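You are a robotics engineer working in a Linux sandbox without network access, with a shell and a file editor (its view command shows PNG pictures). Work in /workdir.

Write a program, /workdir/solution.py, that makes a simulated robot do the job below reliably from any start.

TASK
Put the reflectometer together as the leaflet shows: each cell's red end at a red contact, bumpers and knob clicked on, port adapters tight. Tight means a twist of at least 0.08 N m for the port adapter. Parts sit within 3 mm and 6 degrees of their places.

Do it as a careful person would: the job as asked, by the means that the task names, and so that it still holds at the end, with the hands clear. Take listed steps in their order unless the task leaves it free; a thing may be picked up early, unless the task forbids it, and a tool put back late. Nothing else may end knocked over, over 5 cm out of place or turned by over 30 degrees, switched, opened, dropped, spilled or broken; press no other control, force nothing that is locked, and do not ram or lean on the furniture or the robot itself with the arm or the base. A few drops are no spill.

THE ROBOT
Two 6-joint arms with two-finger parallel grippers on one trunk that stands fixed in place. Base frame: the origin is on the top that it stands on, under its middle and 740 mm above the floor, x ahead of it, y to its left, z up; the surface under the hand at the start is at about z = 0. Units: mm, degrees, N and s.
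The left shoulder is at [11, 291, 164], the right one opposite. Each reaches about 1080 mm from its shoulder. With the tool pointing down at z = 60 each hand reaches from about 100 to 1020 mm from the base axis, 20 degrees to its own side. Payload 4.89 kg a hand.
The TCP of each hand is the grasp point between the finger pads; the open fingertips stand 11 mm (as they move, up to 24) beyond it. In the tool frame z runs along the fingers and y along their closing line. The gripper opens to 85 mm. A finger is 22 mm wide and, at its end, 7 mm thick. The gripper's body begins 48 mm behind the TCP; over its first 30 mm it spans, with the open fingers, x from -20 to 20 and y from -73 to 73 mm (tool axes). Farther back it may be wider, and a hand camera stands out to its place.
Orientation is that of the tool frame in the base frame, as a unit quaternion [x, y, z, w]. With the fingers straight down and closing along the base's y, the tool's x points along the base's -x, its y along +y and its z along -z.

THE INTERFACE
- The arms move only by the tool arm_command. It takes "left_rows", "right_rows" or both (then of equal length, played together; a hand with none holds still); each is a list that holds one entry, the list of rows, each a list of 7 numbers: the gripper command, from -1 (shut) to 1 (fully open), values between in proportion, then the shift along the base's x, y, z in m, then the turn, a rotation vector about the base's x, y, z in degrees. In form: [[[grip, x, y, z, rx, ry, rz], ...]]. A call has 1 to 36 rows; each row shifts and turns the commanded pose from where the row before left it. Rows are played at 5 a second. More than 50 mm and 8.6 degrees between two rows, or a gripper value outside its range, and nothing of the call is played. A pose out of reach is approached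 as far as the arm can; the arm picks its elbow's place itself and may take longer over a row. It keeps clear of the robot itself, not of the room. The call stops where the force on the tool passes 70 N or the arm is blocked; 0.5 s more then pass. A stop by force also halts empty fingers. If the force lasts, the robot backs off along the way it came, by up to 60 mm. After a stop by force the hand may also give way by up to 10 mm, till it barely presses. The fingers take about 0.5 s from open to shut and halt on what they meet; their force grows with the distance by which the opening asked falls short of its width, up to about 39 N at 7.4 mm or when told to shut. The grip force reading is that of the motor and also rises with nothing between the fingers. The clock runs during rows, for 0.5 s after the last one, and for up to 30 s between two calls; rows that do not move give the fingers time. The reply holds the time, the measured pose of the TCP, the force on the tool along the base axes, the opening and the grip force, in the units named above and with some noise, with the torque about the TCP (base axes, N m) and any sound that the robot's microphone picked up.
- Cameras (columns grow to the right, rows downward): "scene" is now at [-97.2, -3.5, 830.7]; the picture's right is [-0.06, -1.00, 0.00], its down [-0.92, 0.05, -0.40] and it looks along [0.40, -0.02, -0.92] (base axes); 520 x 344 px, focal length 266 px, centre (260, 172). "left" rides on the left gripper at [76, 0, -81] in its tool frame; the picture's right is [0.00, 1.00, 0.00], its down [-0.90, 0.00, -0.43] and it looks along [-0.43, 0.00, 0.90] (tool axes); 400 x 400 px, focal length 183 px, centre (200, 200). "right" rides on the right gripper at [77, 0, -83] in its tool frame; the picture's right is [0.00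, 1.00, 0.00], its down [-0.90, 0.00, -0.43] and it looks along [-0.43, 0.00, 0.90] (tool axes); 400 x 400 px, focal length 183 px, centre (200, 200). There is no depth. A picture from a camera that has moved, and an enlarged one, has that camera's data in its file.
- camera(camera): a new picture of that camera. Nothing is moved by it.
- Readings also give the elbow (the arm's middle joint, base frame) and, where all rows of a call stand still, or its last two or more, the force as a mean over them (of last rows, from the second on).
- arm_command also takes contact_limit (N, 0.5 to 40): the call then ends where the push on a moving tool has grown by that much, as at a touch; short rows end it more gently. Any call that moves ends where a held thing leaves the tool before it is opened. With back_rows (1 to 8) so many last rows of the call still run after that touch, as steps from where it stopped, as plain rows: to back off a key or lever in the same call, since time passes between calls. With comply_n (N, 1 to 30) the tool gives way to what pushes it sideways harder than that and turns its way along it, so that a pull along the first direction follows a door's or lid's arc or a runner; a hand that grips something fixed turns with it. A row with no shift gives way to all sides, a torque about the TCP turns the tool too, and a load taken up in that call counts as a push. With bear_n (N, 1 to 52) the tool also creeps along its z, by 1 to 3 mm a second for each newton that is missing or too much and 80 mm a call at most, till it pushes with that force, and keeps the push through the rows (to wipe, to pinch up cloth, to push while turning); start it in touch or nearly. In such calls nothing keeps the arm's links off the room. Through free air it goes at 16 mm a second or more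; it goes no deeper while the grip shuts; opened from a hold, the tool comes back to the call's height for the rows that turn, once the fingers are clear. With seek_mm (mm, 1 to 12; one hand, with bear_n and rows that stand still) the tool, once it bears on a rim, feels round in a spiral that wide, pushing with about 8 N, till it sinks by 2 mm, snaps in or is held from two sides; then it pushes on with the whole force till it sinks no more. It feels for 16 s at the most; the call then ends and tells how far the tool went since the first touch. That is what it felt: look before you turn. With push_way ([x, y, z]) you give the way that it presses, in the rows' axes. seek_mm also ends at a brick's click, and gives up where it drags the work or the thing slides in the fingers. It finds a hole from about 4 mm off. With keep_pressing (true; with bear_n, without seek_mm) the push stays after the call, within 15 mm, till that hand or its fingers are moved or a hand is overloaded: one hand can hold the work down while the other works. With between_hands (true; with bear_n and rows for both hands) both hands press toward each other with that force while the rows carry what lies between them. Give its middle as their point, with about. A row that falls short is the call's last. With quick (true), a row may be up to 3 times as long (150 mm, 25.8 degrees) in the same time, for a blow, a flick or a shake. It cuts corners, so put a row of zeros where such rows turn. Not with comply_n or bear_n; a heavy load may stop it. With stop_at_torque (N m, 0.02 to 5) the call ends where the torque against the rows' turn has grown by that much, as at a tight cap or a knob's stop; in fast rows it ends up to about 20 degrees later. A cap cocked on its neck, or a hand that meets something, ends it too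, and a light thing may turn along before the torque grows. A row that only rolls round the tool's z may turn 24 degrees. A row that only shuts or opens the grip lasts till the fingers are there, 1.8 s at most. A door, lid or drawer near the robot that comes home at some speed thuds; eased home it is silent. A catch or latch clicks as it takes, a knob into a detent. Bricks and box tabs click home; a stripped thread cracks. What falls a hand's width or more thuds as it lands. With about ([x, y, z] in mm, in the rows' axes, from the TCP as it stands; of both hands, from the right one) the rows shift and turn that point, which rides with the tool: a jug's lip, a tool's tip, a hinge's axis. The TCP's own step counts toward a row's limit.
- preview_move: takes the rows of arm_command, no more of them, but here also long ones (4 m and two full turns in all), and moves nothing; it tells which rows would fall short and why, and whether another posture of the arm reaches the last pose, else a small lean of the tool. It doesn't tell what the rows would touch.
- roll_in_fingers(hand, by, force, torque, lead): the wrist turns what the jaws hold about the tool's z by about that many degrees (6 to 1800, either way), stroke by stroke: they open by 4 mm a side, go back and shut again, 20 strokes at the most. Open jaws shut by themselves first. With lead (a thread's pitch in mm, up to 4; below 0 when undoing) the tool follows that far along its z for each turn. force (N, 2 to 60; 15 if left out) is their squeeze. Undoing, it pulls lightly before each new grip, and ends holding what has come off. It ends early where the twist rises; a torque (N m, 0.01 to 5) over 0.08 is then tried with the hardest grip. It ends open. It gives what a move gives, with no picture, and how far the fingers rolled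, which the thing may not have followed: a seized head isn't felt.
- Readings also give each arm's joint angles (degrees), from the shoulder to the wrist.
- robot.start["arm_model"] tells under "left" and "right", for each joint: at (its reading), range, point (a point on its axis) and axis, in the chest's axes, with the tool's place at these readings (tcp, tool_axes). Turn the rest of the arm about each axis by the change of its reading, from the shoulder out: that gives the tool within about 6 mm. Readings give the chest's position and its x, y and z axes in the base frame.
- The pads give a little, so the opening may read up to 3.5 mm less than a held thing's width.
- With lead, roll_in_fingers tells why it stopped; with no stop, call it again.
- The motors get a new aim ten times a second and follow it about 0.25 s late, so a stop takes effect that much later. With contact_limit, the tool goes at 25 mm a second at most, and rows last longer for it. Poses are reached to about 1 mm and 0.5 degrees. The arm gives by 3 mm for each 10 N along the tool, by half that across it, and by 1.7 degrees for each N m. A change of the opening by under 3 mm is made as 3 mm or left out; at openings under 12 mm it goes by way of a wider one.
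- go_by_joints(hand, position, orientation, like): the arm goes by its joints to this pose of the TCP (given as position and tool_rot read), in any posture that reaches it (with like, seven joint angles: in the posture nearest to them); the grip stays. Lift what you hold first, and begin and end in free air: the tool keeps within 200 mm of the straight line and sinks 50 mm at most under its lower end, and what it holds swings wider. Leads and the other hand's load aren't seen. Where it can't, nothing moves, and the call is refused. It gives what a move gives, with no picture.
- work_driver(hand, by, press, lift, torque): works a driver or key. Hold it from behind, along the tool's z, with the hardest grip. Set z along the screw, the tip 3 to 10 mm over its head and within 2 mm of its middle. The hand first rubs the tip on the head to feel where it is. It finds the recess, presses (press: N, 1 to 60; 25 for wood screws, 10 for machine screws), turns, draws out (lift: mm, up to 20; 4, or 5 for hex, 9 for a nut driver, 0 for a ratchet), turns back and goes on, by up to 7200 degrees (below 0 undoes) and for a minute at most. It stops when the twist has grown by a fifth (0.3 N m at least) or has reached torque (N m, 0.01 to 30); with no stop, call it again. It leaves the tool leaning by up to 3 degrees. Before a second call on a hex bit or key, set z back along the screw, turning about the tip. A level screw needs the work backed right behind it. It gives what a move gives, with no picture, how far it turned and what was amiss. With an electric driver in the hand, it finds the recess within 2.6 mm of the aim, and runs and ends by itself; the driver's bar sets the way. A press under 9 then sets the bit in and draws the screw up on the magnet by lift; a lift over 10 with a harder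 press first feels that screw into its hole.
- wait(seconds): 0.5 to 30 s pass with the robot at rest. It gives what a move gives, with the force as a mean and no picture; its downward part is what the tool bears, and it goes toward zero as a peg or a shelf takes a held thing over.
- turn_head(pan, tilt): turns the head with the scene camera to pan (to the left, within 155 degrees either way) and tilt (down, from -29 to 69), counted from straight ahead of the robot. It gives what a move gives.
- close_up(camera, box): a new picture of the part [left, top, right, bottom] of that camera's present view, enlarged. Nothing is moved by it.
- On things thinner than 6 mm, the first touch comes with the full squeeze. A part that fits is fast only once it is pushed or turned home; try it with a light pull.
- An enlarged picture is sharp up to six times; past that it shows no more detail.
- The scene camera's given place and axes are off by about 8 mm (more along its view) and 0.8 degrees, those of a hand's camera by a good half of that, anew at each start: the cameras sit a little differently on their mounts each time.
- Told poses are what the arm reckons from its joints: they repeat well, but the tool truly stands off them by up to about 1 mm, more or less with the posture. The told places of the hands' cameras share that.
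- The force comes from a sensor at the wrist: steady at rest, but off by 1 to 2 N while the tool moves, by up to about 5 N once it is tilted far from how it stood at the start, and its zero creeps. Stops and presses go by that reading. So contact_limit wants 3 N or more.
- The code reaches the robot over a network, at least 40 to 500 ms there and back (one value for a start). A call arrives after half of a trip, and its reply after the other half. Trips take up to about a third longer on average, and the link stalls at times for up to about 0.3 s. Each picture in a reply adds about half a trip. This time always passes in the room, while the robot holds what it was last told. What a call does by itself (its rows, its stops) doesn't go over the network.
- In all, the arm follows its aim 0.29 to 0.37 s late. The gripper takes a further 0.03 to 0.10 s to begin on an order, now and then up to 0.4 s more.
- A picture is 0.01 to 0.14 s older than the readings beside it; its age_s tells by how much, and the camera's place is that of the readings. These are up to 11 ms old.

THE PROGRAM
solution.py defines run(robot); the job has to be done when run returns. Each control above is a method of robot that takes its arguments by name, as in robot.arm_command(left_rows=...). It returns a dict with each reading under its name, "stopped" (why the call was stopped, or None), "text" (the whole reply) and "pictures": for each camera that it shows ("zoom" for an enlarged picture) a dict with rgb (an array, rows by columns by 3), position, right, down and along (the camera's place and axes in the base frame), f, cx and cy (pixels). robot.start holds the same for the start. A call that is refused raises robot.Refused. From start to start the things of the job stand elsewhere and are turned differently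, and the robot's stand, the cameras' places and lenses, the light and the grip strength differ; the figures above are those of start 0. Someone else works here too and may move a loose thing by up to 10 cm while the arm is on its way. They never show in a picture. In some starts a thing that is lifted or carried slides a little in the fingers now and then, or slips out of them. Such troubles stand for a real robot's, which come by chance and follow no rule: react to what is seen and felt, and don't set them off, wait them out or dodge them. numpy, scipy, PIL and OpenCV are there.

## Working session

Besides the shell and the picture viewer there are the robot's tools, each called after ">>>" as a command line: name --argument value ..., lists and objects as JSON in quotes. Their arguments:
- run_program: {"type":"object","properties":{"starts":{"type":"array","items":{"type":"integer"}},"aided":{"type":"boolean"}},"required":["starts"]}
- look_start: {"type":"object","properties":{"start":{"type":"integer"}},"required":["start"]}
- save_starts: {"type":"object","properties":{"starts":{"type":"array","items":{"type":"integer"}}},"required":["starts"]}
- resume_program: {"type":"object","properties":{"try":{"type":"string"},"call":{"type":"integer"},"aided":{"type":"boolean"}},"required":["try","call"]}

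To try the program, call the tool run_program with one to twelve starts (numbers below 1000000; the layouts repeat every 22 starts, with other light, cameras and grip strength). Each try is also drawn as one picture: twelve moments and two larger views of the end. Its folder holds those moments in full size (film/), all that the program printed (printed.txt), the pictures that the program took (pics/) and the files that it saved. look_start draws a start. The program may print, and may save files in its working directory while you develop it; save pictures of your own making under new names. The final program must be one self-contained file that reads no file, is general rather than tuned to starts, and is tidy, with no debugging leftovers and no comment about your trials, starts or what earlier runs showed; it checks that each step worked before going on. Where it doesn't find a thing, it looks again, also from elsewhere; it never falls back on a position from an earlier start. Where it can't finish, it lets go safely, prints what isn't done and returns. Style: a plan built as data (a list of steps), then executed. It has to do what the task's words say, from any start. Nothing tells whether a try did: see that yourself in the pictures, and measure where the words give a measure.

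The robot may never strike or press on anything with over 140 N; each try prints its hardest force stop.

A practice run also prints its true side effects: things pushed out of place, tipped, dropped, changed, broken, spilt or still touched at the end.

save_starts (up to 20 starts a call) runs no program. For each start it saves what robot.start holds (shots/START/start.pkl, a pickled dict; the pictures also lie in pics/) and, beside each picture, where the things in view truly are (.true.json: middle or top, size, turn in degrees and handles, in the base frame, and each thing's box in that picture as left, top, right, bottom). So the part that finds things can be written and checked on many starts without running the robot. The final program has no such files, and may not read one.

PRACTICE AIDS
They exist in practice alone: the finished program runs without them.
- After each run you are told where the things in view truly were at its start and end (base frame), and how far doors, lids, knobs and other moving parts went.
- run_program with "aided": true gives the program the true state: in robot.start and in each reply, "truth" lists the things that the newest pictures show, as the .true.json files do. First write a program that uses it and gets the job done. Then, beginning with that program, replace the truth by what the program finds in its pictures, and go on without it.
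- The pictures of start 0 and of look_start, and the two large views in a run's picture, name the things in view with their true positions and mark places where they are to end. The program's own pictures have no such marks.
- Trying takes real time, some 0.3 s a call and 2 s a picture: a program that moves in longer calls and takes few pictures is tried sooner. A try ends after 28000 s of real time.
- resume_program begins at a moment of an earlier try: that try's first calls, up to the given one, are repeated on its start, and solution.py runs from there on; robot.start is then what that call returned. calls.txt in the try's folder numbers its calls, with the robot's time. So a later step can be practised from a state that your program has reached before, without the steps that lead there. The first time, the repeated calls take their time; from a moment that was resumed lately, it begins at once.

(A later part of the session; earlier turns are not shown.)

```bash
cd /workdir && cat src/60_job*; cat build.py; ls dev; cat dev/harness.py 2>/dev/null
```

```text
# --------------------------------------------------------------------------- the job

ATTEMPTS = 6
# Where a part that rests on the rim of its seat is tried next, in mm along the tool's x and y.
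TRIAL_OFFSETS = [(0, 0), (0, 0), (0.9, 0), (-0.9, 0), (0, 0.9), (0, -0.9), (1.8, 0), (-1.8, 0)]
# The arm ignores very small steps, so exact poses are always approached along these offsets.
RUN_UP = [(4, -4, 8), (2, -2, 8), (0, 0, 6), (0, 0, 3), (0, 0, 1.5), (0, 0, 0), (0, 0, 0)]
TIGHT = 0.14


class Job:
    """Carries out the steps of the plan."""

    def __init__(self, robot):
        self.rig = Rig(robot)
        self.bench = Bench(self.rig.arms)
        self.planner = Planner(self.rig, self.bench)
        self.scout = Scout(self.rig, self.bench, self.planner)

    # ---- taking a part and letting it go

    def take(self, thing, step, detour):
        """Looks at a thing from close by and picks it up; gives the pick that was used."""
        planner, view, looked_from = self.planner, None, None
        thing.tries += 1
        for _ in range(12):
            picks = planner.picks(thing, step, detour)
            if not picks:
                break
            pick = picks[0]
            arm, tool = pick.arm, thing.pose @ pick.grasp
            note("pick", thing.kind.name, thing.pose, arm.name, pick.grip, pick.lean, pick.direct, pick.cost, arm.posture(tool), "room", planner.room(arm, tool))  #DEV
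            arm.set_opening(pick.grip.width + 9)
            lookout = [planner.lookout(arm, tool, thing)] * (looked_from is not arm)
            if not planner.allows(arm, *lookout, planner.backed_off(tool), tool):
                continue
            if lookout:
                planner.travel(arm, *lookout)
                view, looked_from = self.scout.sight(arm, thing), arm
                continue
            planner.failures.append((arm, tool))
            planner.travel(arm, planner.backed_off(tool))
            self.scout.sight_again(arm, thing, view)
            self.close_on(thing, pick)
            planner.failures.pop()
            return pick
        raise Setback(f"no hand can get at the {thing.kind.name}")

    def close_on(self, thing, pick):
        arm, tool = pick.arm, thing.pose @ pick.grasp
        if not (arm.creep(tool @ at(z=-28), 5, 5) and arm.creep(tool, 3, 4)):
            raise Setback(f"the fingers met something on their way down to the {thing.kind.name}")
        opening = arm.jaws(0)
        if not -4.5 < opening - pick.grip.width < 2:
            arm.jaws(max(opening, pick.grip.width) + 9)
            raise Setback(f"the fingers shut to {opening} mm on the {thing.kind.name}")
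        self.bench.loose.remove(thing)
        short = (inv(arm.pose) @ tool)[:3, 3] * [1, 0, 1]
        arm.held, arm.hold, arm.width = thing.kind, at(*short) @ inv(pick.grasp), pick.grip.width

    def let_go(self, arm, spare=4.5):
        """Opens the fingers and lifts the hand; gives the thing that was left behind."""
        thing, arm.held = arm.load, None
        self.bench.loose.append(thing)
        arm.jaws(max(arm.width + spare, arm.reading("opening")))
        arm.go(self.planner.backed_off(arm.aim), pace=25)
        return thing

    def bring(self, arm, options):
        """The first of (cost, place) options that the robot agrees the arm can bring its load to."""
        for _, place in options[:10]:
            tool = place @ inv(arm.hold)
            if self.planner.allows(arm, self.planner.hover(tool, arm.held, arm.hold), tool):
                return place
        raise Setback(f"the {arm.name} hand cannot bring the {arm.held.name} there")

    def hover_over(self, arm, place):
        self.planner.travel(arm, self.planner.hover(place @ inv(arm.hold), arm.held, arm.hold))

    def set_down(self, arm, step):
        """Puts what an arm holds on a free place, from where it can be taken better."""
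        place = self.bring(arm, self.planner.clearing(arm, step))
        note("set down at", place)  #DEV
        self.hover_over(arm, place)
        self.scout.find_hold(arm)
        self.hover_over(arm, place)
        tool = place @ inv(arm.hold)
        if arm.creep(shifted(tool, UP * 5), 5, 5):
            arm.creep(shifted(tool, -UP * 3), 1.2, 3)
        if (arm.pose - tool)[2, 3] > 9:
            self.planner.failures.append((arm, tool))
            raise Setback(f"something is in the way where the {arm.held.name} was to be set down")
        self.let_go(arm, 8)

    # ---- putting a part in its seat

    def settle(self, arm, goal):
        """Brings the tool from above to a pose in free air as exactly as it goes; tells whether it got there."""
        trim = np.zeros(3)
        if not arm.creep(shifted(goal, RUN_UP[0]), 5, 5):
            return False
        for _ in range(3):
            if not arm.play([shifted(goal, trim + offset) for offset in RUN_UP], contact_limit=5):
                return False
            miss = (goal - arm.pose)[:3, 3] * [1, 1, 0]
            note("trim", miss, spin_of(goal @ inv(arm.pose)))  #DEV
            if norm(miss) < 0.35:
                break
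            trim += 0.8 * miss
        return True

    def line_up(self, arm, step, turn):
        """Holds the part over its seat and measures both; gives the tool's pose with the part seated."""
        bench, kind = self.bench, arm.held
        if kind is FRONT:
            aside = [bench.seat_of(step) @ at(x, y) for x, y in ((0, -130), (0, 130), (-150, 0), (150, 0))]
            ahead = (bench.seat_of(step) @ inv(arm.hold))[:3, 0]
            aside = cheapest((ahead @ place[:3, 3] / 20 + self.planner.strain(
                arm, self.planner.hover(place @ inv(arm.hold), kind, arm.hold), 30, ()) + 10 * (12 - self.planner.clearance(
                    arm, self.planner.hover(place @ inv(arm.hold), kind, arm.hold))), place) for place in aside)
            self.hover_over(arm, aside[0][1] if aside else bench.seat_of(step))
            self.scout.find_work(arm)
        self.hover_over(arm, bench.seat_of(step) @ turn)
        if kind is not FRONT:
            self.scout.find_work(arm)
        self.scout.find_hold(arm)
        self.hover_over(arm, bench.seat_of(step) @ turn)
        return bench.seat_of(step) @ turn @ inv(arm.hold)

    def insert(self, arm, step):
        """Lowers the held part into its seat; tells whether it came to rest there, level and deep enough."""
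        kind, bench = arm.held, self.bench
        options = self.planner.deliveries(arm, arm.load, arm.hold, arm.width, bench.seats_of(step))
        turn = inv(bench.seat_of(step)) @ self.bring(arm, options)
        for offset in TRIAL_OFFSETS:
            goal = self.line_up(arm, step, turn) @ at(*offset)
            if self.settle(arm, shifted(goal, UP * (step.depth + 2.5))):
                arm.creep(shifted(arm.aim, -UP * (step.depth + 6.5)), 1.2, 4)
            proud = (arm.pose - goal)[2, 3] - step.rest
            note("proud", proud, (arm.pose - goal)[:2, 3])  #DEV
            if proud < min(step.depth / 2, 2.4):
                if kind.period:
                    self.scout.find_hold(arm)
                note("misfit", np.array(bench.misfit(step, arm.load.pose)))  #DEV
                if bench.misfit(step, arm.load.pose)[2] < (5 if kind is CELL else 2.5):
                    return True
        self.planner.failures.append((arm, goal))
        return False

    # ---- making a part fast

    def feel(self, step, thing):
        """Touches the top of a part in its seat with the shut fingertips; gives the arm and the seated tool's pose."""
        top = self.bench.seat_of(step) @ at(z=thing.kind.size[2] + tip_reach(0))
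        arm, tool = self.planner.easiest([top @ at(yaw=yaw) @ DOWN for yaw in range(0, 360, 15)], 0,
                                         self.bench.near(thing.pose, thing.kind, thing))
        self.planner.travel(arm, self.planner.backed_off(tool))
        arm.jaws(0)
        if arm.creep(shifted(tool, UP * 6), 4, 4):
            arm.creep(shifted(tool, -UP * 4), 1.2, 4)
        note("felt", (arm.pose - tool)[:3, 3])  #DEV
        return arm, tool

    def click(self, step, thing):
        """Presses a part home."""
        arm, home = self.feel(step, thing)
        for force in (30, 42):
            if not -2.5 < (arm.pose - home)[2, 3] < step.rest + 2.5:
                break
            heard = arm.bear(force, 6).get("heard")
            arm.play([shifted(home, UP * 5)] * 2)
            arm.creep(shifted(home, -UP * 4), 1.2, 4)
            note("pressed", heard, (arm.pose - home)[:3, 3])  #DEV
            if (arm.pose - home)[2, 3] < (2.0 if heard else 1.2 if force > 30 else -np.inf):
                return
        raise Setback(f"the {thing.kind.name} has not clicked on")

    def screw(self, step, thing):
        """Turns a part that sits on its thread until it is tight."""
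        grip, seat = thing.kind.grips[0], self.bench.seat_of(step)
        tools = [shifted(seat, [*(thing.pose - seat)[:2, 3], step.rest]) @ grasp_pose(thing.kind, grip, yaw, 0, True)
                 for yaw in range(0, 360, 15)]
        arm, tool = self.planner.easiest(tools, grip.width + 9, self.bench.near(thing.pose, thing.kind, thing))
        arm.set_opening(grip.width + 9)
        self.planner.travel(arm, self.planner.backed_off(tool))
        if not (self.settle(arm, shifted(tool, UP * 18)) and arm.creep(shifted(arm.aim, -UP * 18), 3, 4)):
            raise Setback(f"the fingers met something on their way down to the {thing.kind.name}")
        for _ in range(3):
            reply = arm.yielding("roll_in_fingers", hand=arm.name, by=1080, force=20, torque=TIGHT, lead=1)
            note("rolled", reply["text"][:300].replace("\n", " | "))  #DEV
            if "rose to the torque" in reply["text"]:
                arm, home = self.feel(step, thing)
                if abs((arm.pose - home)[2, 3]) < 1.8:
                    return
                break
        raise Setback(f"the {thing.kind.name} has not come tight")

    # ---- a whole step

    def attempt(self, step, last_known, detour, regrip):
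        """Takes a step on from wherever its part is; tells whether the step is done."""
        bench, kind = self.bench, step.kind
        if not all(arm.calibrated for arm in self.rig.arms):
            self.scout.survey()
        arm = next((arm for arm in self.rig.arms if arm.held), None)
        if arm is None:
            if last_known is not None or not any(thing.kind is kind for thing in bench.loose):
                self.scout.search(kind, last_known)
            thing = min((thing for thing in bench.loose if thing.kind is kind),
                        key=lambda each: (bench.misfit(step, each.pose)[0] > 4, each.tries // 2, not each.seen_close,
                                          norm((each.pose - bench.work.pose)[:2, 3])))
            if bench.misfit(step, thing.pose)[0] < 4:
                arm, tool = self.planner.easiest([at(*thing.pose[:2, 3], bench.ceiling + 26 + 60 * kind.large, yaw) @ DOWN
                                                  for yaw in range(0, 360, 15)], 30, ())
                self.planner.travel(arm, tool)
                if self.finish(arm, step, thing):
                    return True
            pick = self.take(thing, step, detour)
            arm, regrip = pick.arm, not pick.direct
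        if regrip or not self.insert(arm, step):
            self.set_down(arm, step)
            return False
        if step.finish == "screw":
            arm.yielding("roll_in_fingers", hand=arm.name, by=300, force=20, lead=1)
        return self.finish(arm, step, self.let_go(arm))

    def finish(self, arm, step, thing):
        if not self.scout.is_seated(arm, step, thing):
            return False
        if step.finish:
            getattr(self, step.finish)(step, thing)
        self.bench.fit(step, thing)
        return True

    def perform(self, step):
        """Tries a step until it is done, and tells whether it is."""
        last_known, troubles = None, 0
        self.planner.failures = []
        for count in range(ATTEMPTS):
            try:
                if self.attempt(step, last_known, 14 + 10 * count, troubles > 1):
                    return True
                last_known, troubles = None, 0
            except Setback as setback:
                print(f"Trying again: {setback}.")
                note("SETBACK", setback)  #DEV
                last_known = setback.point if isinstance(setback, Lost) else None
                troubles = troubles + 1 if any(arm.held for arm in self.rig.arms) else 0
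        return False

    def stand_clear(self, step):
        """Sets down whatever is still held and takes both hands away."""
        for arm in self.rig.arms:
            for _ in range(3):
                with contextlib.suppress(Setback):
                    if arm.held:
                        self.set_down(arm, step)
                    self.planner.park(arm)


def run(robot):
    robot = Spy(robot)  #DEV
    job, steps = Job(robot), list(PLAN)
    steps = steps[restore(job):]  #DEV
    while steps and job.perform(steps[0]):
        steps.pop(0)
        checkpoint(job, steps)  #DEV
    job.stand_clear((steps or PLAN)[0])
    print("Not fitted: " + ", ".join(step.kind.name for step in steps) if steps else "The reflectometer is together.")
"""build.py final | dev [resume_state.pkl] [stop] [patchfile]"""
import sys,glob,re
mode=sys.argv[1]
parts=[open(f).read().rstrip('\n')+'\n' for f in sorted(glob.glob('src/*.py'))]
s=parts[0]+'\n'+'\n\n'.join(parts[1:])
if mode=='final':
    s=''.join(l for l in s.splitlines(True) if '#DEV' not in l)
else:
    a=dict(x.split('=') for x in sys.argv[2:])
    s+='\nRESUME=%r\nSTOP=%r\n'%(a.get('resume') and '/workdir/'+a['resume'],int(a.get('stop',0)))+open('dev/harness.py').read()
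    if 'patch' in a: s+=open(a['patch']).read()
open('solution.py','w').write(s)
compile(s,'solution.py','exec')
ba.py
base.py
e1.py
e2.py
e3.py
e4.py
ed.py
fitpar.py
harness.py
off.py
snap.py
import pickle, time, os
_T0 = time.time()
_N = [0]
_PICS = [0]
def _fmt(a):
    if isinstance(a, np.ndarray) and a.shape == (4, 4):
        return "<%.2f %.2f %.2f y%.2f t%.2f>" % (*a[:3, 3], yaw_of(a), tilt_of(a))
    if isinstance(a, np.ndarray):
        return "[" + " ".join("%.2f" % v for v in a.ravel()) + "]"
    if isinstance(a, (float, np.floating)):
        return "%.2f" % a
    if isinstance(a, Grip):
        return "grip(%g,%g,y%g,w%g)" % (a.x, a.y, a.yaw, a.width)
    return str(a)
def note(*a):
    with open("log.txt", "a") as f:
        print(*[_fmt(x) for x in a], file=f)
class Spy:
    def __init__(s, r):
        s.r, s.start, s.Refused = r, r.start, r.Refused
    def __getattr__(s, name):
        def call(**k):
            _N[0] += 1
            try:
                r = getattr(s.r, name)(**k)
            except s.Refused as e:
                note("    #%d" % _N[0], name, "REFUSED", e)
                raise
            h = k.get("hand") or ("left" if "left_rows" in k else "right" if "right_rows" in k else None)
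            o = {a: b for a, b in k.items() if not a.endswith("_rows") and a not in ("hand", "push_way")}
            if name == "preview_move":
                note("    #%d" % _N[0], "preview", r["text"][:200])
            elif h:
                known = ("left", "right", "time", "chest", "head", "text", "pictures", "stopped", "truth")
                extra = {a: b for a, b in r.items() if not a.startswith(known)}
                note("    #%d" % _N[0], "t%.0f/%.0f" % (r["time"], time.time() - _T0), h[0], len(k.get(h + "_rows", [[]])[0]), o or "", r[h + "_position"], "F", r[h + "_wrist_force"], "Tz", r[h + "_wrist_torque"][2],
                     "o", r[h + "_opening"], r[h + "_finger_force"], r["stopped"] or "", extra or "")
            if "truth" in r and r.get("pictures"):
                s.truth = r["truth"]
            return r
        return call
def record(arm, picture, view):
    _PICS[0] += 1
    if view is not None:
        view.number = _N[0]
    os.makedirs("rec", exist_ok=True)
    d = dict(picture, rgb=cv2.imencode(".png", np.clip(picture["rgb"], 0, 255).astype(np.uint8))[1])
    if arm:
        d.update(mount=arm.mount, gain=arm.gain, tool=arm.pose, opening=arm.reading("opening"), held=arm.held and arm.held.name, hold=arm.hold, hand=arm.name)
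    if _JOB:
        d["state"] = _state(_JOB[0])
    pickle.dump(d, open("rec/%04d.pkl" % _N[0], "wb"))
def show(view, solids, pose, others=()):
    im = (255 * (np.clip(view.rgb, 0, 255) / 255) ** .8).astype(np.uint8)
    o = likeliest_outline(view, solids, pose, others, 0.8)
    if len(o.points):
        px = view.project(carry(pose, o.points)); t, f = o.match(pose, .6)
        ok = f & (norm(t - px, axis=1) < 1.6 * np.maximum(.7, .25 * o.scale))
        for p, a in zip(px, ok):
            cv2.circle(im, tuple(np.round(p * 8).astype(int)), 6, (0, 255, 0) if a else (255, 0, 255), -1, cv2.LINE_AA, 3)
    os.makedirs("fit", exist_ok=True)
    name = "fit/%04d" % getattr(view, "number", _N[0])
    while os.path.exists(name + ".jpg"):
        name += "b"
    cv2.imwrite(name + ".jpg", im[..., ::-1])
    note("      shown", name)
_JOB = []
def _state(job):
    b = job.bench
    return dict(leaflet=b.leaflet and b.leaflet.pose, work=b.work and b.work.pose, loose=[(t.kind.name, t.pose, t.seen_close) for t in b.loose],
                fitted=[(t.kind.name, t.pose) for t in b.fitted], mount=job.rig.mount,
                arms=[(a.mount, a.gain, a.calibrated, a.aim, a.grip, a.held and a.held.name, a.hold) for a in job.rig.arms])
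def checkpoint(job, steps):
    n = len(job.bench.fitted)
    note("=== step", n, steps and steps[0].kind.name, "call", _N[0], "cpu", time.process_time())
    pickle.dump(_state(job), open("state_%02d.pkl" % n, "wb"))
    if STOP and n > STOP:
        steps.clear()
def load_state(job, s):
    kinds, b = {k.name: k for k in LOOSE + [BACK]}, job.bench
    kinds["board stand"] = STAND
    b.leaflet = Thing(LEAFLET, s["leaflet"])
    b.fitted = [Thing(kinds[n], p) for n, p in s["fitted"]]
    b.work = Thing(Kind("work", [so.moved(p.pose) for p in b.fitted for so in p.kind.solids], "orange", 360), s["work"], True)
    b.loose = [Thing(kinds[n], p, c) for n, p, c in s["loose"]]
    job.rig.mount = s["mount"]
    for a, v in zip(job.rig.arms, s["arms"]):
        a.mount, a.gain, a.calibrated, a.aim, a.grip = v[:5]
        a.held, a.hold = v[5] and kinds[v[5]], v[6]
def restore(job):
    _JOB.append(job)
    if not RESUME or job.rig.state["time"] < 5:
        return 0
    load_state(job, pickle.load(open(RESUME, "rb")))
    return len(job.bench.fitted) - 1
def snap(arm, name, box=None):
    if box: p = arm.rig.call("close_up", camera=arm.name, box=box)["pictures"]["zoom"]
    else: p = arm.rig.call("camera", camera=arm.name)["pictures"][arm.name]
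    cv2.imwrite(name + ".png", np.asarray(p["rgb"])[..., ::-1])
    pickle.dump(dict(p, mount=arm.mount, gain=arm.gain, tool=arm.pose, opening=arm.reading("opening")), open(name + ".pkl", "wb"))
def measure(arm, tag):
    v = arm.look(carry(arm.pose @ arm.hold, arm.held.cloud), 6)
    res = []
    for b in (-12, -8, -4, 0, 4, 8, 12):
        p = arm.pose @ at(z=20) @ frame(spin([0, b, 0])) @ at(z=-20) @ arm.hold
        r = fit([v.shrunk(2)], arm.held.solids, p, (), (3, 3, 3, 5, 5, 5), 5)
        res.append(fit([v], arm.held.solids, r.pose, (), (3, 3, 3, 5, 5, 5), 2))
    r = max(res, key=lambda r: r.support)
    note(tag, r.support, inv(arm.pose @ arm.hold) @ r.pose, spin_of(inv(arm.pose @ arm.hold) @ r.pose), arm.reading("wrist_torque"))
    show(v, arm.held.solids, r.pose)
```

```bash
cd /workdir && ls runs | tail -20; ls runs/018_start1 runs/018_start1/film | head -60; python3 summ.py 018; cat st lg fx pix summ.py dev/ed.py dev/off.py
```

```text
009_start24
010_start24
011_start24
012_start24
013_start24
014_start24
015_start24
016_start24
017_start1
017_start24
017_start26
017_start5
018_start0
018_start1
018_start26
018_start29
018_start31
018_start5
018_start6
018_start8
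runs/018_start1:
calls.txt
film
film.png
fit
log.txt
pics
printed.txt
rec
solution.py
state_02.pkl
state_03.pkl
state_04.pkl
state_05.pkl
state_06.pkl
state_07.pkl
state_08.pkl
state_09.pkl
state_10.pkl
state_11.pkl
state_12.pkl
state_13.pkl
state_14.pkl
state_15.pkl
state_16.pkl
state_17.pkl
state_18.pkl
state_19.pkl
state_20.pkl

runs/018_start1/film:
00_0s.png
01_67s.png
02_129s.png
03_206s.png
04_332s.png
05_458s.png
06_708s.png
07_904s.png
08_1114s.png
09_1385s.png
10_1660s.png
11_1941s.png
018_start0 1: -0.2 | 2: 0.3 | 3: -0.1 | 4: SLIP 0.0 | 5: 0.2 | 6: -0.8 | 7: <0.66 x0.7 y0.5 z-4.3 p-5.2> 3.2 3.0 2.9 2.7 7.0 8.0 6.3 8.9 DOWN -0.3 | 8: DOWN 5.5 -0.3 | 9: -0.6 | 10: -0.0 | 11: -0.2 | 12: SLIP -0.2 | 13: 7.3 7.4 7.6 -0.9 f1.8 p0.5* | 14: -0.9 f1.4 p0.3* | 15: <0.82 x-0.6 y1.0 z-4.8 p-0.5> -1.4 f2.2 p0.8* | 16: 0.1 f1.9 p0.8* | 17: -0.3 R f-0.6 | 18: 0.7 R f-0.3 | 19: X X X -2.0 f0.2 p-0.8* | 20:
018_start1 1: -0.4 | 2: 0.1 | 3: 0.5 | 4: -0.6 | 5: X X na na X DOWN 0.1 | 6: -0.5 | 7: -0.5 | 8: 0.1 | 9: -0.4 | 10: <0.57 x0.1 y-0.0 z-5.4 p10.3> 12.8 12.5 12.1 6.0 5.7 <0.68 x-1.9 y0.3 z1.7 p3.1> 3.7 5.0 3.5 DOWN <0.54 x2.5 y-0.1 z-3.1 p8.0> <0.61 x2.0 y0.3 z-2.1 p2.9> 9.0 8.9 2.0 | 11: 1.8 1.2 | 12: 16.4 15.2 15.2 17.1 16.8 0.5 | 13: -0.1 f2.3 p0.9* | 14: 7.0 8.3 9.4 6.8 8.8 7.2 9.0 6.6 DOWN 7.9 8.4 9.4 7.3 7.6 9.2 8.6 -0.8 f2.0 p0.6* | 15: -0.3 f1.9 p0.8* | 16: 7.3 7.5 8.8 8.0 9.3 -0.1 f2.3 p1.3* | 17: -0.7 R f0.1 | 18: 0.4 R f-0.9 | 19: <0.46 x1.6 y-1.3 z-3.5 p13.8> 10.4 10.6 <0.50 x-3.1 y-0.3 z-11.4 p-5.9> 22.1 21.2 21.1 21.2 20.9 20.6 DOWN X X DOWN <0.57 x0.9 y0.2 z7.9 p-8.9> 6.8 6.5 6.7 6.2 -1.3 f0.4 p-0.7* | 20:
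018_start26 1: 0.8 | 2: 0.5 | 3: 0.6 | 4: 0.6 | 5: 0.1 | 6: 1.3 | 7: 0.5 | 8: -0.1 | 9: 0.4 | 10: -0.4 | 11: 0.1 | 12: 0.3 | 13: -0.1 f1.7 p0.4* | 14: -0.7 f1.6 p0.5* | 15: 0.4 f1.4 p0.2* | 16: 0.1 f1.5 p0.3* | 17: -0.2 R f-0.5 | 18: -0.5 R f-0.6 | 19: -1.4 f0.2 p-1.1* | 20:
018_start29 1: -0.0 | 2: 0.0 | 3: 8.7 0.8 | 4: 0.3 | 5: 3.6 -0.1 | 6: -0.9 | 7: -0.3 | 8: -0.1 | 9: X DOWN -0.5 | 10: <0.60 x-3.9 y-0.1 z3.7 p-8.2> 3.3 3.5 4.1 3.7 4.0 3.6 3.7 3.7 DOWN <0.56 x2.4 y0.0 z-3.0 p8.3> 0.1 | 11: -0.4 | 12: 0.8 | 13: 5.9 -1.4 f2.1 p1.0* | 14: -0.3 f2.3 p1.1* | 15: 6.9 6.0 8.0 6.3 7.2 6.9 8.4 6.9 DOWN <0.91 x-2.6 y-0.5 z1.4 p-0.0> 6.1 6.2 7.6 4.9 7.6 6.1 7.7 -1.9 f1.5 p0.4* | 16: 6.9 -0.0 f2.5 p1.2* | 17: -0.1 R f0.2 | 18: 0.1 R f0.6 | 19: -2.2 f0.6 p-0.5* | 20:
018_start31 1: -0.6 | 2: -0.1 | 3: -0.6 | 4: 0.8 | 5: -0.4 | 6: -0.5 | 7: -0.0 | 8: DOWN -0.2 | 9: -0.1 | 10: -0.5 | 11: -0.1 | 12: -0.2 | 13: 6.5 6.5 8.9 -0.6 f1.5 p0.5* | 14: 9.8 9.4 9.5 9.4 7.2 9.0 9.1 8.9 DOWN 7.5 7.3 8.6 7.8 8.6 -0.7 f1.4 p0.2* | 15: 0.0 f1.6 p0.5* | 16: -0.2 f1.1 p-0.3* | 17: 0.3 R f-1.4 | 18: -0.1 R f-1.0 | 19: -2.1 f-0.5 p-1.6* | 20:
018_start5 1: 0.6 | 2: 0.6 | 3: -0.1 | 4: SLIP 0.9 | 5: SLIP X X X X X
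018_start6 1: 0.7 | 2: 0.0 | 3: DOWN 0.7 | 4: 3.2 -0.1 | 5: 0.5 | 6: -0.3 | 7: -2.3 | 8: DOWN 0.6 | 9: -0.8 | 10: <0.67 x-1.8 y-0.0 z-3.5 p3.4> 3.3 <0.58 x1.8 y0.1 z0.4 p9.2> 9.3 <0.65 x0.8 y-0.6 z0.2 p-14.5> 2.2 | 11: -0.5 | 12: SLIP -0.1 | 13: <0.75 x-1.8 y0.4 z1.0 p1.5> 6.8 6.5 6.2 -1.1 f1.6 p0.1* | 14: -0.5 f1.3 p0.2* | 15: -0.6 f1.3 p0.2* | 16: 0.5 f1.3 p0.2* | 17: -0.2 R f-0.7 | 18: DOWN <0.70 x-0.6 y0.5 z3.7 p-1.4> -0.7 R f-0.9 | 19: X -5.6 f-0.6 p-1.6* | 20:
018_start8 1: X -0.4 | 2: 0.4 | 3: -0.4 | 4: 1.4 | 5: 0.5 | 6: -0.9 | 7: -0.5 | 8: na na na na na na na na na DOWN -0.3 | 9: 0.5 | 10: -0.2 | 11: -0.4 | 12: -0.1 | 13: X -0.5 f1.5 p0.8* | 14: 6.6 7.5 7.8 -2.0 f2.0 p0.5* | 15: X X X <0.85 x-3.1 y-0.5 z1.8 p1.4> 7.5 2.9 7.4 -1.5 f1.7 p0.6* | 16: -0.4 f2.1 p0.9* | 17: -0.1 R f-0.2 | 18: 0.0 R f-0.2 | 19: -2.1 f0.1 p-1.0* | 20:
#!/bin/bash
# st run step [n] : condensed log of a step, with picture numbers
d=$(ls -d /workdir/runs/$1 | head -1)
if [ $2 = 1 ]; then r="1,/=== step 2 /p"; else r="/=== step $2 /,/=== step $(($2+1)) /p"; fi
sed -n "$r" $d/log.txt | grep -v 'candidate\|preview every' | sed -e ':a;N;$!ba;s/\n *shown fit\// @/g' | sed -e 's/ the force on the tool changed by as much as was asked.*got/ TOUCH/; s/; the commanded pose is now the measured one//; s/stopped in row/row/; s/(\(left\|right\) hand)://' -e "s/{'contact_limit': \([0-9.]*\)}/lim\1/; s/, / /g; s/ Tz [-0-9.]*//; s#/[0-9]* \([lr]\) # \1#; s/^ *//" | grep -E -v "${X:-^$}" | cut -c1-${W:-170} | head -${3:-60}
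#!/bin/bash
# lg run [from-pattern] [n]
d=$(ls -d /workdir/runs/$1* | head -1)
grep -v 'candidate\|shown fit\|preview every' $d/log.txt | sed -e 's/ the force on the tool changed by as much as was asked.*got/ TOUCH/; s/; the commanded pose is now the measured one//; s/stopped in row/row/; s/(\(left\|right\) hand)://' -e "s/{'contact_limit': \([0-9.]*\)}/lim\1/; s/, / /g" | sed -n "/${2:-.}/,\$p" | cut -c1-${W:-200} | head -${3:-200}
#!/bin/bash
# fx cols scale run:start:pic ...
c=$1; s=$2; shift 2; fs=""; rm -f /workdir/tmp/m.png
for a in "$@"; do IFS=: read r n p <<< "$a"; fs="$fs /workdir/runs/${r}_start$n/fit/$p.jpg"; done
python3 /workdir/mont.py /workdir/tmp/m.png $c $s $fs
#!/bin/bash
# pix 'runglob' 'pattern' cols scale [max]
fs=""; rm -f /workdir/tmp/m.png
for d in $(ls -d /workdir/runs/$1*); do for n in $(grep -A1 -E "$2" $d/log.txt | grep -o "fit/[0-9b]*" | head -${5:-99}); do fs="$fs $d/$n.jpg"; done; done
echo $fs | sed 's#/workdir/runs/##g; s#/fit/#:#g; s#.jpg##g; s#_start#s#g'
python3 /workdir/mont.py /workdir/tmp/m.png $3 $4 $fs
import sys,glob,re
for d in sorted(glob.glob('/workdir/runs/%s*'%sys.argv[1])):
    out=[];cur='1:'
    for l in open(d+'/log.txt'):
        l=l.strip()
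        if l.startswith('=== step'): out.append(cur);cur=l.split()[2]+':'
        elif l.startswith('proud'): cur+=' %.1f'%float(l.split()[1])
        elif l.startswith('felt'): cur+=' f%.1f'%float(l.strip(']').split()[-1])
        elif l.startswith('pressed'): cur+=' p%.1f%s'%(float(l.strip(']').split()[-1]),'' if 'None' in l else '*')
        elif l.startswith('rolled'): cur+=' R'+('!' if 'rose to the torque' in l else '')
        elif l.startswith('set down'): cur+=' DOWN'
        elif l.startswith('SETBACK'): cur+=' SLIP' if 'slipped' in l else ' X'
        elif l.startswith('not allowed'): cur+=' na'
        elif l.startswith('#'):
            if 'leant' in l or 'blocked' in l or 'passed its limit' in l: cur+=' HIT'
            m=re.search(r"'heard': '([^']*)'",l)
            if m and 'bear_n' not in l: cur+=' (%s)'%m.group(1)
        m=re.match(r'(in hand|slid\?).* (\d\.\d\d) \d+ \[(.*)\] \[(.*)\]',l)
        if m:
            v=[float(x) for x in (m.group(3)+' '+m.group(4)).split()];s=float(m.group(2))
            if (max(map(abs,v[:3]))>1.8 or max(map(abs,v[3:]))>2.5) and (m.group(1)=='in hand' or s>max(last+.12,.45)): cur+=' <%.2f x%.1f y%.1f z%.1f p%.1f>'%(s,v[0],v[1],v[2],v[4])
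            last=s
    print(d.split('/')[-1],' | '.join(out+[cur]))
def sub(f,a,b):
    f=[g for g in __import__('glob').glob('/workdir/src/*.py') if f in g][0] if '/' not in f else f
    s=open(f).read(); assert s.count(a)==1,(f,a,s.count(a)); open(f,'w').write(s.replace(a,b))
def between_marks(f,a,b,new):
    f=[g for g in __import__('glob').glob('/workdir/src/*.py') if f in g][0] if '/' not in f else f
    s=open(f).read(); assert s.count(a)==1,(a,s.count(a)); i=s.index(a); j=s.index(b,i) if b else len(s); open(f,'w').write(s[:i]+new+s[j:])
"""offline helpers"""
import sys, pickle, glob, os
sys.path.insert(0,'/workdir')
import numpy as np, cv2
src=''.join(open(f).read()+'\n\n' for f in sorted(glob.glob('/workdir/src/*.py')))
exec(compile(src,'allsrc','exec'))
open('/workdir/tmp/allsrc.py','w').write(src)
RESUME=None; STOP=0
exec(open('/workdir/dev/harness.py').read())
def note(*a): print(*[_fmt(x) for x in a])
_show=show
def show(*a): pass
def load(f):
    d=pickle.load(open(f,'rb'))
    if d['rgb'].ndim<3: d['rgb']=cv2.imdecode(d['rgb'],1)
    if 'mount' in d:
        v=View(d,d['mount'],d['gain'] if d['gain'] is not None else 1.0); v.robot=[(hand_solids(d['opening']),d['tool'])]
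    else:
        v=View(d,np.eye(4)); v=View(d,np.eye(4),white_balance(v))
    return v,d
def overlay(view, solids, pose, others=(), k=2):
    im = (255 * (np.clip(view.rgb, 0, 255) / 255) ** .8).astype(np.uint8)
    im = cv2.resize(im,None,fx=k,fy=k,interpolation=cv2.INTER_CUBIC)
    o = likeliest_outline(view, solids, pose, others, 0.8)
    if len(o.points):
        px = view.project(carry(pose, o.points)); t, f = o.match(pose, .6)
        ok = f & (norm(t - px, axis=1) < 1.6 * np.maximum(.7, .25 * o.scale))
        for p, a in zip((px+.5)*k-.5, ok):
            cv2.circle(im, tuple(np.round(p * 8).astype(int)), 8, (0, 255, 0) if a else (255, 0, 255), -1, cv2.LINE_AA, 3)
    return im
def save(ims,cols=3,out='/workdir/tmp/m.png'):
    h=max(i.shape[0] for i in ims); w=max(i.shape[1] for i in ims); cols=min(cols,len(ims))
    M=np.zeros((h*-(-len(ims)//cols),w*cols,3),np.uint8)
    for n,i in enumerate(ims): M[n//cols*h:n//cols*h+i.shape[0],n%cols*w:n%cols*w+i.shape[1]]=i
    cv2.imwrite(out,M[...,::-1])
def fitpar(make,par,views,pose,freedom,mf,its=4,fixed=(),pervw=True,search=1.5):
    par=dict(par);keys=[k for k in par if k not in fixed]
    for it in range(its):
        r=fit(views,make(par),pose,(),freedom,mount_freedom=mf);pose=r.pose
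        rows=[];ms=[];ws=[]
        alt=[make({**par,k:par[k]+1e-4}) for k in keys];sol=make(par)
        for v in views:
            o=Outline(v,sol,pose,())
            if not len(o.points): continue
            t,f=o.match(pose,search if it<its/2 else .7);m,J=edge_equations(o,pose,t)
            eye=carry(inv(pose),v.eye);D=[]
            for a in alt:
                P=np.vstack([s.edges(eye)[0] for s in a]);d=(P[o.index]-o.points)/1e-4
                d[norm(d,axis=1)>5]=0
                D.append(np.sum(d*J[:,:3],1))
            rows.append(np.c_[J,np.array(D).T]);ms.append(m);ws.append(f*o.strength*np.minimum(o.scale,4)**2)
        J=np.vstack(rows)*np.r_[freedom,mf,[1.5]*len(keys)];m=np.concatenate(ms);w0=np.concatenate(ws);x=np.zeros(J.shape[1])
        for lim in (1,.7,.5,.3,.3):
            w=w0/(1+((m-J@x)/lim)**2)**2
            H=J.T@(J*w[:,None])+np.eye(J.shape[1]);x=np.linalg.solve(H,J.T@(w*m))
        x=x*np.r_[freedom,mf,[1.5]*len(keys)];sd=np.sqrt(np.diag(np.linalg.inv(H)))[12:]*1.5
        for k,d in zip(keys,x[12:]): par[k]+=d
        pose=nudged(pose,x[:6]);mount=r.mount@frame(spin(x[9:12]),x[6:9])
        if any(mf):
            for v in views: v.set_mount(mount)
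    print('support',round(r.support,2),r.edges,'pose',pose[:3,3],round(yaw_of(pose),2),round(tilt_of(pose),2),'mount',mount[:3,3],spin_of(mount))
    print(', '.join(f'{k}={par[k]:.2f}'+('?' if s>.25 else '') for k,s in zip(keys,sd)))
    return par,pose,mount
np.set_printoptions(precision=2,suppress=True,linewidth=200)
import re
KINDS={k.name:k for k in LOOSE+[BACK]}
def state_bodies(s, skip=None):
    out=[([so.moved(p) for n,p in s['fitted'] for so in KINDS[n].solids], s['work'])]
    return out+[(KINDS[n].solids,p) for n,p,c in s['loose'] if skip is None or norm((p-skip)[:2,3])>12]
def gather(name, runs):
    """(view, pose, others, tag) for each logged look at a kind"""
    out=[]
    for r in runs:
        r=glob.glob('/workdir/runs/%s*'%r)[0]; L=open(r+'/log.txt').read().splitlines()
        for i,l in enumerate(L):
            if re.match('(sighted|in hand|inspect) .*'+name,l):
                n=re.search(r'fit/(\d+)',L[i+1]).group(1); v,d=load(r+'/rec/%s.pkl'%n); s=d['state']
                kn=re.match(r'(?:sighted|in hand|inspect) ([a-z ]*[a-z])',l).group(1)
                if l.startswith('in hand'): p=d['tool']@d['hold']
                else:
                    x,y,z,yaw=map(float,re.search(r'<(\S+) (\S+) (\S+) y(\S+)',l).groups()); p=at(x,y,0,yaw)
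                    if l.startswith('inspect'):
                        st=PLAN[len(s['fitted'])-1]; w=s['work']; p=at(*w[:2,3],0,yaw_of(w))@dict(s['fitted'])[st.base.name]@st.seat@at(0,0,0,yaw)
                out.append((v,p,state_bodies(s,p if l.startswith('sighted') else None),kn,l.split()[0]))
    return out
def fitdims(make,par,data,its=6,free=(3,3,.3,.1,.1,3),fixed=()):
    par=dict(par);keys=[k for k in par if k not in fixed];poses=[d[1] for d in data]
    for it in range(its):
        rows=[];ms=[];ws=[];sup=[]
        for j,(v,_,others,kn,tag) in enumerate(data):
            sol=make(par,kn); r=fit([v],sol,shifted(poses[j],UP*(data[j][1]-poses[j])[2,3]),others,free); poses[j]=pose=r.pose; sup.append(r.support)
            o=Outline(v,sol,pose,others)
            if not len(o.points): continue
            t,f=o.match(pose,1.3 if it<its/2 else .6);m,J=edge_equations(o,pose,t)
            eye=carry(inv(pose),v.eye);D=[]
            for k in keys:
                P=np.vstack([s.edges(eye)[0] for s in make({**par,k:par[k]+1e-4},kn)]);d=(P[o.index]-o.points)/1e-4
                d[norm(d,axis=1)>5]=0; D.append(np.sum(d*J[:,:3],1))
            A=np.zeros((len(m),6*len(data)));A[:,6*j:6*j+6]=J[:,:6]*free*[1,1,.3,1,1,1]
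            rows.append(np.c_[np.array(D).T*1.5,A]);ms.append(m);ws.append(f*o.strength*np.minimum(o.scale,4)**2)
        J=np.vstack(rows);m=np.concatenate(ms);w0=np.concatenate(ws);x=np.zeros(J.shape[1])
        for lim in (1,.7,.5,.3,.3):
            w=w0/(1+((m-J@x)/lim)**2)**2;H=J.T@(J*w[:,None])+np.eye(J.shape[1]);x=np.linalg.solve(H,J.T@(w*m))
        sd=np.sqrt(np.diag(np.linalg.inv(H)))*1.5
        for k,d in zip(keys,x*1.5): par[k]+=d
    print('support',np.array(sup),'dz',np.array([(p-d[1])[2,3] for p,d in zip(poses,data)]))
    print(', '.join(f'{k}={par[k]:.2f}'+('?' if s>.25 else '') for k,s in zip(keys,sd)))
    return par,[overlay(d[0],make(par,d[3]),p,d[2],1) for d,p in zip(data,poses)]
os.path.exists('/workdir/tmp/m.png') and os.remove('/workdir/tmp/m.png')
```

View /workdir/start0/pics/000_scene.png

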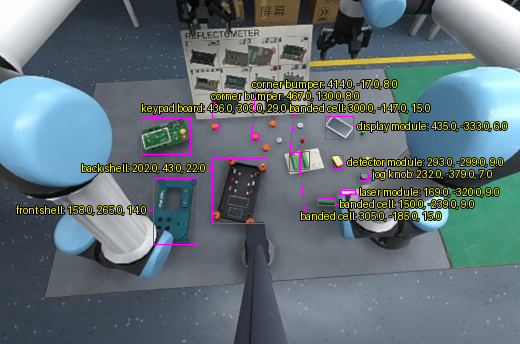

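```bash
cd /workdir && X='^trim|^pick|lim5' W=170 ./st 018_start31 14 70
```

```text
=== step 14 corner bumper call 421 cpu 135.39
#422 t825 l36  [382.9 805.9 215.7] F [-0.1 -0.1 0.2] o 0.00 30.60  
#423 t832 l25  [-299.0 693.3 301.8] F [-0.8 0.4 0.1] o 0.00 30.70  
#425 t840 r36  [492.4 -264.7 120.8] F [-0.2 0.3 -0.5] o 33.20 0.10  
#426 t843 r13  [481.1 -86.8 98.1] F [-0.4 -0.4 -0.4] o 33.20 0.10  
#427 t844 r2  [481.2 -85.6 94.8] F [-0.1 -0.2 -0.3] o 33.20 0.10  
sighted corner bumper <419.59 -121.69 0.00 y180.00 t0.00> 0.92 off [-1.12 -0.53 0.00] @0428
#430 t848 r7  [419.0 -121.9 94.6] F [-0.4 -0.2 -0.1] o 33.20 0.10  
again corner bumper <419.51 -121.57 0.05 y180.00 t0.00> 0.88 off [-0.08 0.12 0.05] @0431
#433 t853 r10 lim4 [418.8 -121.3 26.2] F [0.0 0.1 -0.1] o 33.20 0.10  
#434 t854 r1  [418.8 -121.4 26.3] F [0.0 -0.3 0.4] o 22.40 38.20  
#436 t862 r31  [338.9 -23.8 95.0] F [0.1 0.2 -0.2] o 22.40 37.70  
work <244.13 -88.43 -0.04 y-175.31 t0.02> 0.40 271 @0437
in hand corner bumper 0.63 82 [-0.55 0.22 -0.56] [0.00 0.00 0.00] @0438
#443 t872 r15 lim4 [337.9 -23.7 70.2] F [-0.2 -0.1 0.3] o 22.40 37.70 row 4  TOUCH 
proud 9.80 [0.14 -0.05]
#444 t874 r5  [337.5 -23.6 95.0] F [-0.6 0.2 -0.2] o 22.40 37.70  
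work <244.35 -88.18 -0.08 y-175.30 t0.03> 0.42 301 @0445
in hand corner bumper 0.71 82 [0.05 -0.15 0.50] [0.00 0.00 0.00] @0446
#449 t880 r15 lim4 [338.0 -23.4 70.3] F [-0.2 -0.1 0.4] o 22.40 37.70 row 4  TOUCH 
proud 9.44 [-0.04 0.10]
#450 t881 r5  [338.2 -23.1 95.6] F [-0.2 0.4 -0.4] o 22.40 37.40  
work <244.29 -88.38 0.02 y-175.25 t0.03> 0.42 291 @0451
in hand corner bumper 0.66 82 [-0.39 0.03 -0.33] [0.00 0.00 0.00] @0452
#456 t889 r15 lim4 [338.9 -22.8 70.1] F [-0.1 -0.3 0.3] o 22.40 37.80 row 5  TOUCH 
proud 9.46 [0.16 -0.19]
#457 t891 r5  [338.0 -22.7 95.9] F [-0.1 -0.1 -0.7] o 22.40 37.90  
work <244.18 -88.36 -0.10 y-175.34 t0.02> 0.39 281 @0458
in hand corner bumper 0.72 82 [-0.07 -0.12 0.31] [0.00 0.00 0.00] @0459
#462 t897 r15 lim4 [337.7 -23.6 70.2] F [-0.5 0.2 0.4] o 22.40 37.60 row 4  TOUCH 
proud 9.38 [0.00 0.53]
#463 t899 r5  [338.2 -23.9 95.8] F [-0.2 0.1 -0.5] o 22.40 38.10  
work <244.38 -88.20 -0.10 y-175.29 t0.03> 0.40 304 @0464
in hand corner bumper 0.80 82 [0.13 -0.09 0.48] [0.00 0.00 0.00] @0465
#468 t905 r15 lim4 [339.4 -23.8 68.5] F [-0.3 -0.3 0.6] o 22.40 37.70 row 7  TOUCH 
proud 7.20 [0.30 0.16]
#469 t907 r6  [337.4 -24.1 96.2] F [-0.1 0.0 -0.4] o 22.40 37.50  
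work <244.33 -88.34 -0.12 y-175.26 t0.04> 0.45 303 @0470
in hand corner bumper 0.75 82 [-0.14 0.15 -0.01] [0.00 0.00 0.00] @0471
#475 t915 r15 lim4 [337.9 -22.4 70.3] F [-0.4 0.1 0.3] o 22.40 37.60 row 4  TOUCH 
proud 9.02 [0.29 0.26]
#476 t917 r6  [338.1 -23.6 96.0] F [-0.3 0.2 -0.5] o 22.40 38.00  
work <244.11 -88.37 -0.12 y-175.28 t0.03> 0.44 304 @0477
in hand corner bumper 0.73 82 [-0.12 -0.51 -0.01] [0.00 0.00 0.00] @0478
#482 t925 r15 lim4 [340.2 -22.5 70.4] F [0.0 0.1 0.2] o 22.40 38.20 row 5  TOUCH 
proud 9.13 [0.46 -0.32]
#483 t926 r6  [338.2 -23.4 95.7] F [0.1 0.0 -0.5] o 22.40 37.90  
work <244.24 -88.24 -0.05 y-175.25 t0.04> 0.43 301 @0484
in hand corner bumper 0.80 82 [-0.06 0.28 0.10] [0.00 0.00 0.00] @0485
#490 t937 r15 lim4 [337.3 -24.5 70.3] F [-0.6 -0.1 0.7] o 22.40 38.30 row 4  TOUCH 
proud 8.86 [-0.03 0.02]
set down at <430.00 -20.00 0.00 y19.90 t0.00>
#492 t943 r11  [431.8 -19.1 96.0] F [-0.6 -0.3 -0.4] o 22.40 38.10  
in hand corner bumper 0.67 83 [-0.25 -0.17 -0.10] [0.00 0.00 0.00] @0493
#495 t948 r7 lim3 [431.6 -18.9 26.2] F [-0.4 0.0 0.4] o 22.40 37.70 row 7  TOUCH 
#496 t950 r1  [431.6 -18.9 26.2] F [-0.5 -0.3 0.2] o 31.50 0.00  
#497 t952 r7  [431.2 -19.2 95.2] F [-0.3 0.0 0.1] o 31.50 0.10  
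#499 t955 r7  [384.5 -73.8 95.2] F [-0.9 0.0 0.1] o 31.50 0.20  
sighted corner bumper <430.35 -19.73 -0.49 y19.90 t0.11> 0.90 off [0.25 0.47 -0.00] @0500
#502 t958 r7  [429.9 -20.1 95.5] F [-0.4 -0.3 0.2] o 31.50 0.00  
again corner bumper <430.36 -19.69 0.72 y19.90 t0.11> 0.90 off [0.01 0.04 1.21] @0503
#505 t963 r10 lim4 [430.2 -19.7 26.6] F [-0.4 0.3 0.3] o 31.50 0.00  
#506 t964 r1  [430.2 -19.8 26.5] F [-0.7 0.1 -0.3] o 22.40 37.80  
#508 t973 r33  [337.2 -23.5 96.0] F [-0.2 0.1 -0.5] o 22.40 37.80  
work <243.82 -88.43 -0.40 y-175.38 t0.02> 0.55 549 @0509
in hand corner bumper 0.81 83 [0.27 0.38 0.58] [0.00 0.00 0.00] @0510
#514 t981 r15 lim4 [338.2 -24.8 68.9] F [0.4 -0.7 0.5] o 22.40 38.50 row 6  TOUCH 
proud 7.52 [0.64 -0.17]
#515 t983 r6  [336.9 -24.9 95.7] F [-0.3 0.2 -0.6] o 22.40 37.90  
work <243.86 -88.33 -0.32 y-175.40 t0.03> 0.51 549 @0516
```

```bash
cd /workdir && X='^trim|lim5' W=200 ./st 018_start1 5 70
```

```text
=== step 5 detector module call 116 cpu 42.03
pick detector module <151.67 -269.31 0.00 y83.80 t0.00> left grip(0,0,y90,w38) 0 True 16.36 [-71.32 682.23 29.50 65.12 0.00 0.00] room 47.75
#117 t250 r36  [175.5 -887.6 234.2] F [1.1 0.0 0.1] o 65.30 0.00  
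#118 t254 r18  [-298.1 -693.7 300.5] F [1.5 0.1 0.5] o 65.30 0.00  
#120 t264 l36  [497.0 791.6 338.9] F [-0.6 0.1 -0.6] o 47.20 0.00  
#121 t272 l36  [221.3 -277.0 338.9] F [0.1 0.0 -0.2] o 47.20 0.00  
#122 t274 l11  [221.3 -277.2 82.7] F [-0.7 -0.5 -0.3] o 47.20 0.00  
sighted detector module <147.50 -268.46 0.00 y82.84 t0.00> 1.00 off [-4.17 0.85 0.00] @0123
pick detector module <147.50 -268.46 0.00 y82.84 t0.00> left grip(0,0,y90,w38) 0 True 11.34 [-71.63 680.82 29.50 64.47 0.00 0.00] room 46.02
#125 t277 l7  [148.0 -268.9 82.9] F [0.0 -0.3 -0.3] o 47.20 0.10  
again detector module <147.50 -268.47 -0.76 y82.86 t0.00> 0.00 off [0.00 -0.02 -0.76] @0126
SETBACK the detector module has moved
pick detector module <147.50 -268.46 0.00 y82.84 t0.00> left grip(0,0,y90,w38) 0 True 12.28 [-71.63 680.82 29.50 -115.53 0.00 0.00] room 46.02
#128 t284 l29  [78.7 -260.1 83.1] F [0.1 -0.2 -0.3] o 47.20 0.10  
sighted detector module <147.50 -268.46 0.00 y82.84 t0.00> 0.00 off [0.00 0.00 0.00] @0129
SETBACK the detector module is not where it was seen
#130 t293 l36  [653.2 407.0 339.8] F [-0.8 -0.8 -0.3] o 47.20 0.00  
#131 t301 l36  [-227.9 784.4 339.3] F [-0.1 0.1 -0.6] o 47.20 0.30  
#132 t304 l11  [-298.6 692.7 299.3] F [-0.2 0.5 -0.3] o 47.20 0.00  
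#134 t312 r36  [267.1 -268.9 210.7] F [0.4 -1.1 0.4] o 85.10 0.10  
#135 t313 r1  [267.2 -269.0 210.6] F [0.4 -0.7 0.4] o 85.10 0.10  
pick detector module <155.62 -365.23 0.00 y89.72 t0.00> left grip(0,0,y90,w38) 35 True 57.60 [-63.49 811.37 31.74 58.34 -0.26 -0.51] room 12.40
#137 t322 r36  [-298.0 -692.9 300.2] F [1.3 -0.8 -0.7] o 85.10 0.20  
#138 t322 r1  [-297.8 -693.0 300.2] F [1.4 -0.8 -0.6] o 85.10 0.20  
#140 t332 l36  [546.2 618.1 269.1] F [-0.9 -0.1 -0.4] o 47.20 0.10  
#141 t340 l36  [154.8 -328.3 100.8] F [0.2 0.5 -0.5] o 47.20 0.00  
#142 t341 l4  [173.1 -365.3 84.1] F [0.5 -0.1 -0.5] o 47.20 0.10  
sighted detector module <153.72 -364.53 0.00 y89.08 t0.00> 1.00 off [-1.89 0.71 0.00] @0143
pick detector module <153.72 -364.53 0.00 y89.08 t0.00> left grip(0,0,y90,w38) 35 True 53.73 [-63.64 811.71 31.74 57.80 -0.26 -0.51] room 10.39
#144 preview left hand would fall short: row 2 (row 2: the arm would meet the robot's body; short by 16.0 mm and 0.0 degrees; no clear posture reaches the last pose from here; it does with the tool tu
not allowed left <161.71 -364.66 31.74 y-0.92 t145.00>
pick detector module <153.72 -364.53 0.00 y89.08 t0.00> right grip(0,0,y90,w38) 45 False 74.74 [-17.66 247.39 25.49 12.01 -0.68 -0.20] room 6.36
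#145 t350 l36  [579.8 498.0 261.2] F [-0.6 -0.6 -0.5] o 47.20 0.20  
#146 t358 l36  [-327.9 704.1 313.9] F [-0.8 0.5 -0.3] o 47.20 0.10  
#147 t360 l4  [-297.3 693.4 299.2] F [-0.4 -0.3 0.0] o 47.20 0.00  
#148 preview right hand would fall short: row 9 (row 9: the arm would meet the robot's body; short by 18.0 mm and 0.0 degrees; no clear posture reaches the last pose from here; it does with the tool t
not allowed right <165.39 -364.71 25.49 y-0.92 t135.00>
pick detector module <153.72 -364.53 0.00 y89.08 t0.00> left grip(0,0,y90,w38) 35 True 83.53 [-63.64 811.71 31.74 57.80 -0.26 -0.51] room 10.39
#150 t369 l36  [541.9 623.5 268.8] F [-0.3 -0.5 -0.2] o 47.20 0.00  
#151 t377 l36  [177.8 -327.1 100.7] F [0.5 0.3 -0.6] o 47.20 0.10  
#152 t379 l4  [198.7 -364.8 84.4] F [0.3 0.0 -0.6] o 47.20 0.00  
again detector module <153.73 -364.46 -0.03 y89.10 t0.00> 0.80 off [0.01 0.06 -0.03] @0153
#155 t384 l10 lim4 [171.5 -365.1 44.9] F [0.6 -0.1 -0.5] o 47.20 0.20  
#156 t385 l1  [170.8 -364.8 44.4] F [0.8 -0.6 -1.2] o 0.00 24.00  
#157 t386 l1  [170.8 -364.8 44.4] F [0.8 -0.6 -1.0] o 47.50 0.00  
SETBACK the fingers shut to 0.0 mm on the detector module
pick detector module <153.73 -364.46 0.00 y89.10 t0.00> left grip(0,0,y90,w38) 45 False 98.76 [-61.41 823.50 25.49 51.35 -0.35 -0.62] room 12.04
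#159 t390 l11  [188.6 -365.5 97.2] F [1.0 -0.4 -0.5] o 47.50 0.20  
#160 t391 l4  [179.3 -364.7 84.1] F [1.0 -0.4 -0.8] o 47.50 0.10  
sighted detector module <153.65 -364.47 0.00 y89.11 t0.00> 0.80 off [-0.08 -0.00 0.00] @0161
pick detector module <153.65 -364.47 0.00 y89.11 t0.00> left grip(0,0,y90,w38) 45 False 98.73 [-61.42 823.46 25.49 51.37 -0.35 -0.62] room 11.97
#163 t393 l6  [223.5 -365.6 83.6] F [0.2 -0.7 -1.0] o 47.50 0.00  
again detector module <153.66 -364.37 0.64 y88.98 t0.00> 0.97 off [0.01 0.10 0.64] @0164
#166 t399 l10 lim4 [164.6 -364.4 25.0] F [1.3 -0.5 -0.6] o 47.50 0.10  
#167 t401 l1  [164.8 -364.4 25.3] F [0.9 -0.2 -0.5] o 38.00 32.30  
set down at <170.00 -160.00 0.00 y89.22 t0.00>
#169 t408 l21  [181.1 -159.7 83.1] F [0.8 -0.3 -1.3] o 38.00 31.60  
in hand detector module 0.83 66 [0.11 -0.28 0.42] [0.00 -0.48 0.05] @0170
#172 t413 l7 lim3 [180.9 -160.2 25.2] F [0.5 -0.7 -0.2] o 38.00 31.20 row 7  TOUCH 
#173 t414 l1  [180.9 -160.1 25.2] F [0.7 -0.6 -0.6] o 45.90 0.10  
#174 t417 l7  [240.3 -160.6 83.0] F [0.5 -0.1 -1.2] o 45.90 0.10  
pick detector module <169.18 -160.42 -0.21 y89.18 t0.24> left grip(0,0,y90,w38) 0 True 2.36 [-66.17 573.99 29.29 65.35 0.00 -0.00] room 114.95
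#176 t420 l13  [239.3 -161.5 83.6] F [-0.6 -0.1 -0.5] o 45.90 0.00  
sighted detector module <170.09 -160.20 -0.21 y89.03 t0.24> 1.00 off [0.91 0.22 -0.00] @0177
pick detector module <170.09 -160.20 -0.21 y89.03 t0.24> left grip(0,0,y90,w38) 0 True 1.97 [-66.08 573.94 29.29 65.11 0.00 -0.00] room 115.02
#179 t423 l6  [169.8 -160.0 83.5] F [0.1 -0.5 -0.9] o 45.90 0.00  
again detector module <170.09 -160.40 0.09 y89.05 t0.24> 0.79 off [0.01 -0.20 0.30] @0180
#182 t428 l10 lim4 [170.0 -160.2 29.3] F [-0.7 -0.2 0.4] o 45.90 0.10  
#183 t429 l1  [170.1 -160.2 29.5] F [-1.6 -0.4 0.3] o 38.00 32.20  
#185 t433 l18  [239.9 110.3 87.3] F [-0.3 -0.5 -1.4] o 38.00 32.20  
```

```bash
cd /workdir && ./fx 3 1.2 018:31:0437 018:31:0438 018:31:0509 018:31:0510 018:31:0465 018:31:0485
```

```text
(no output)
```

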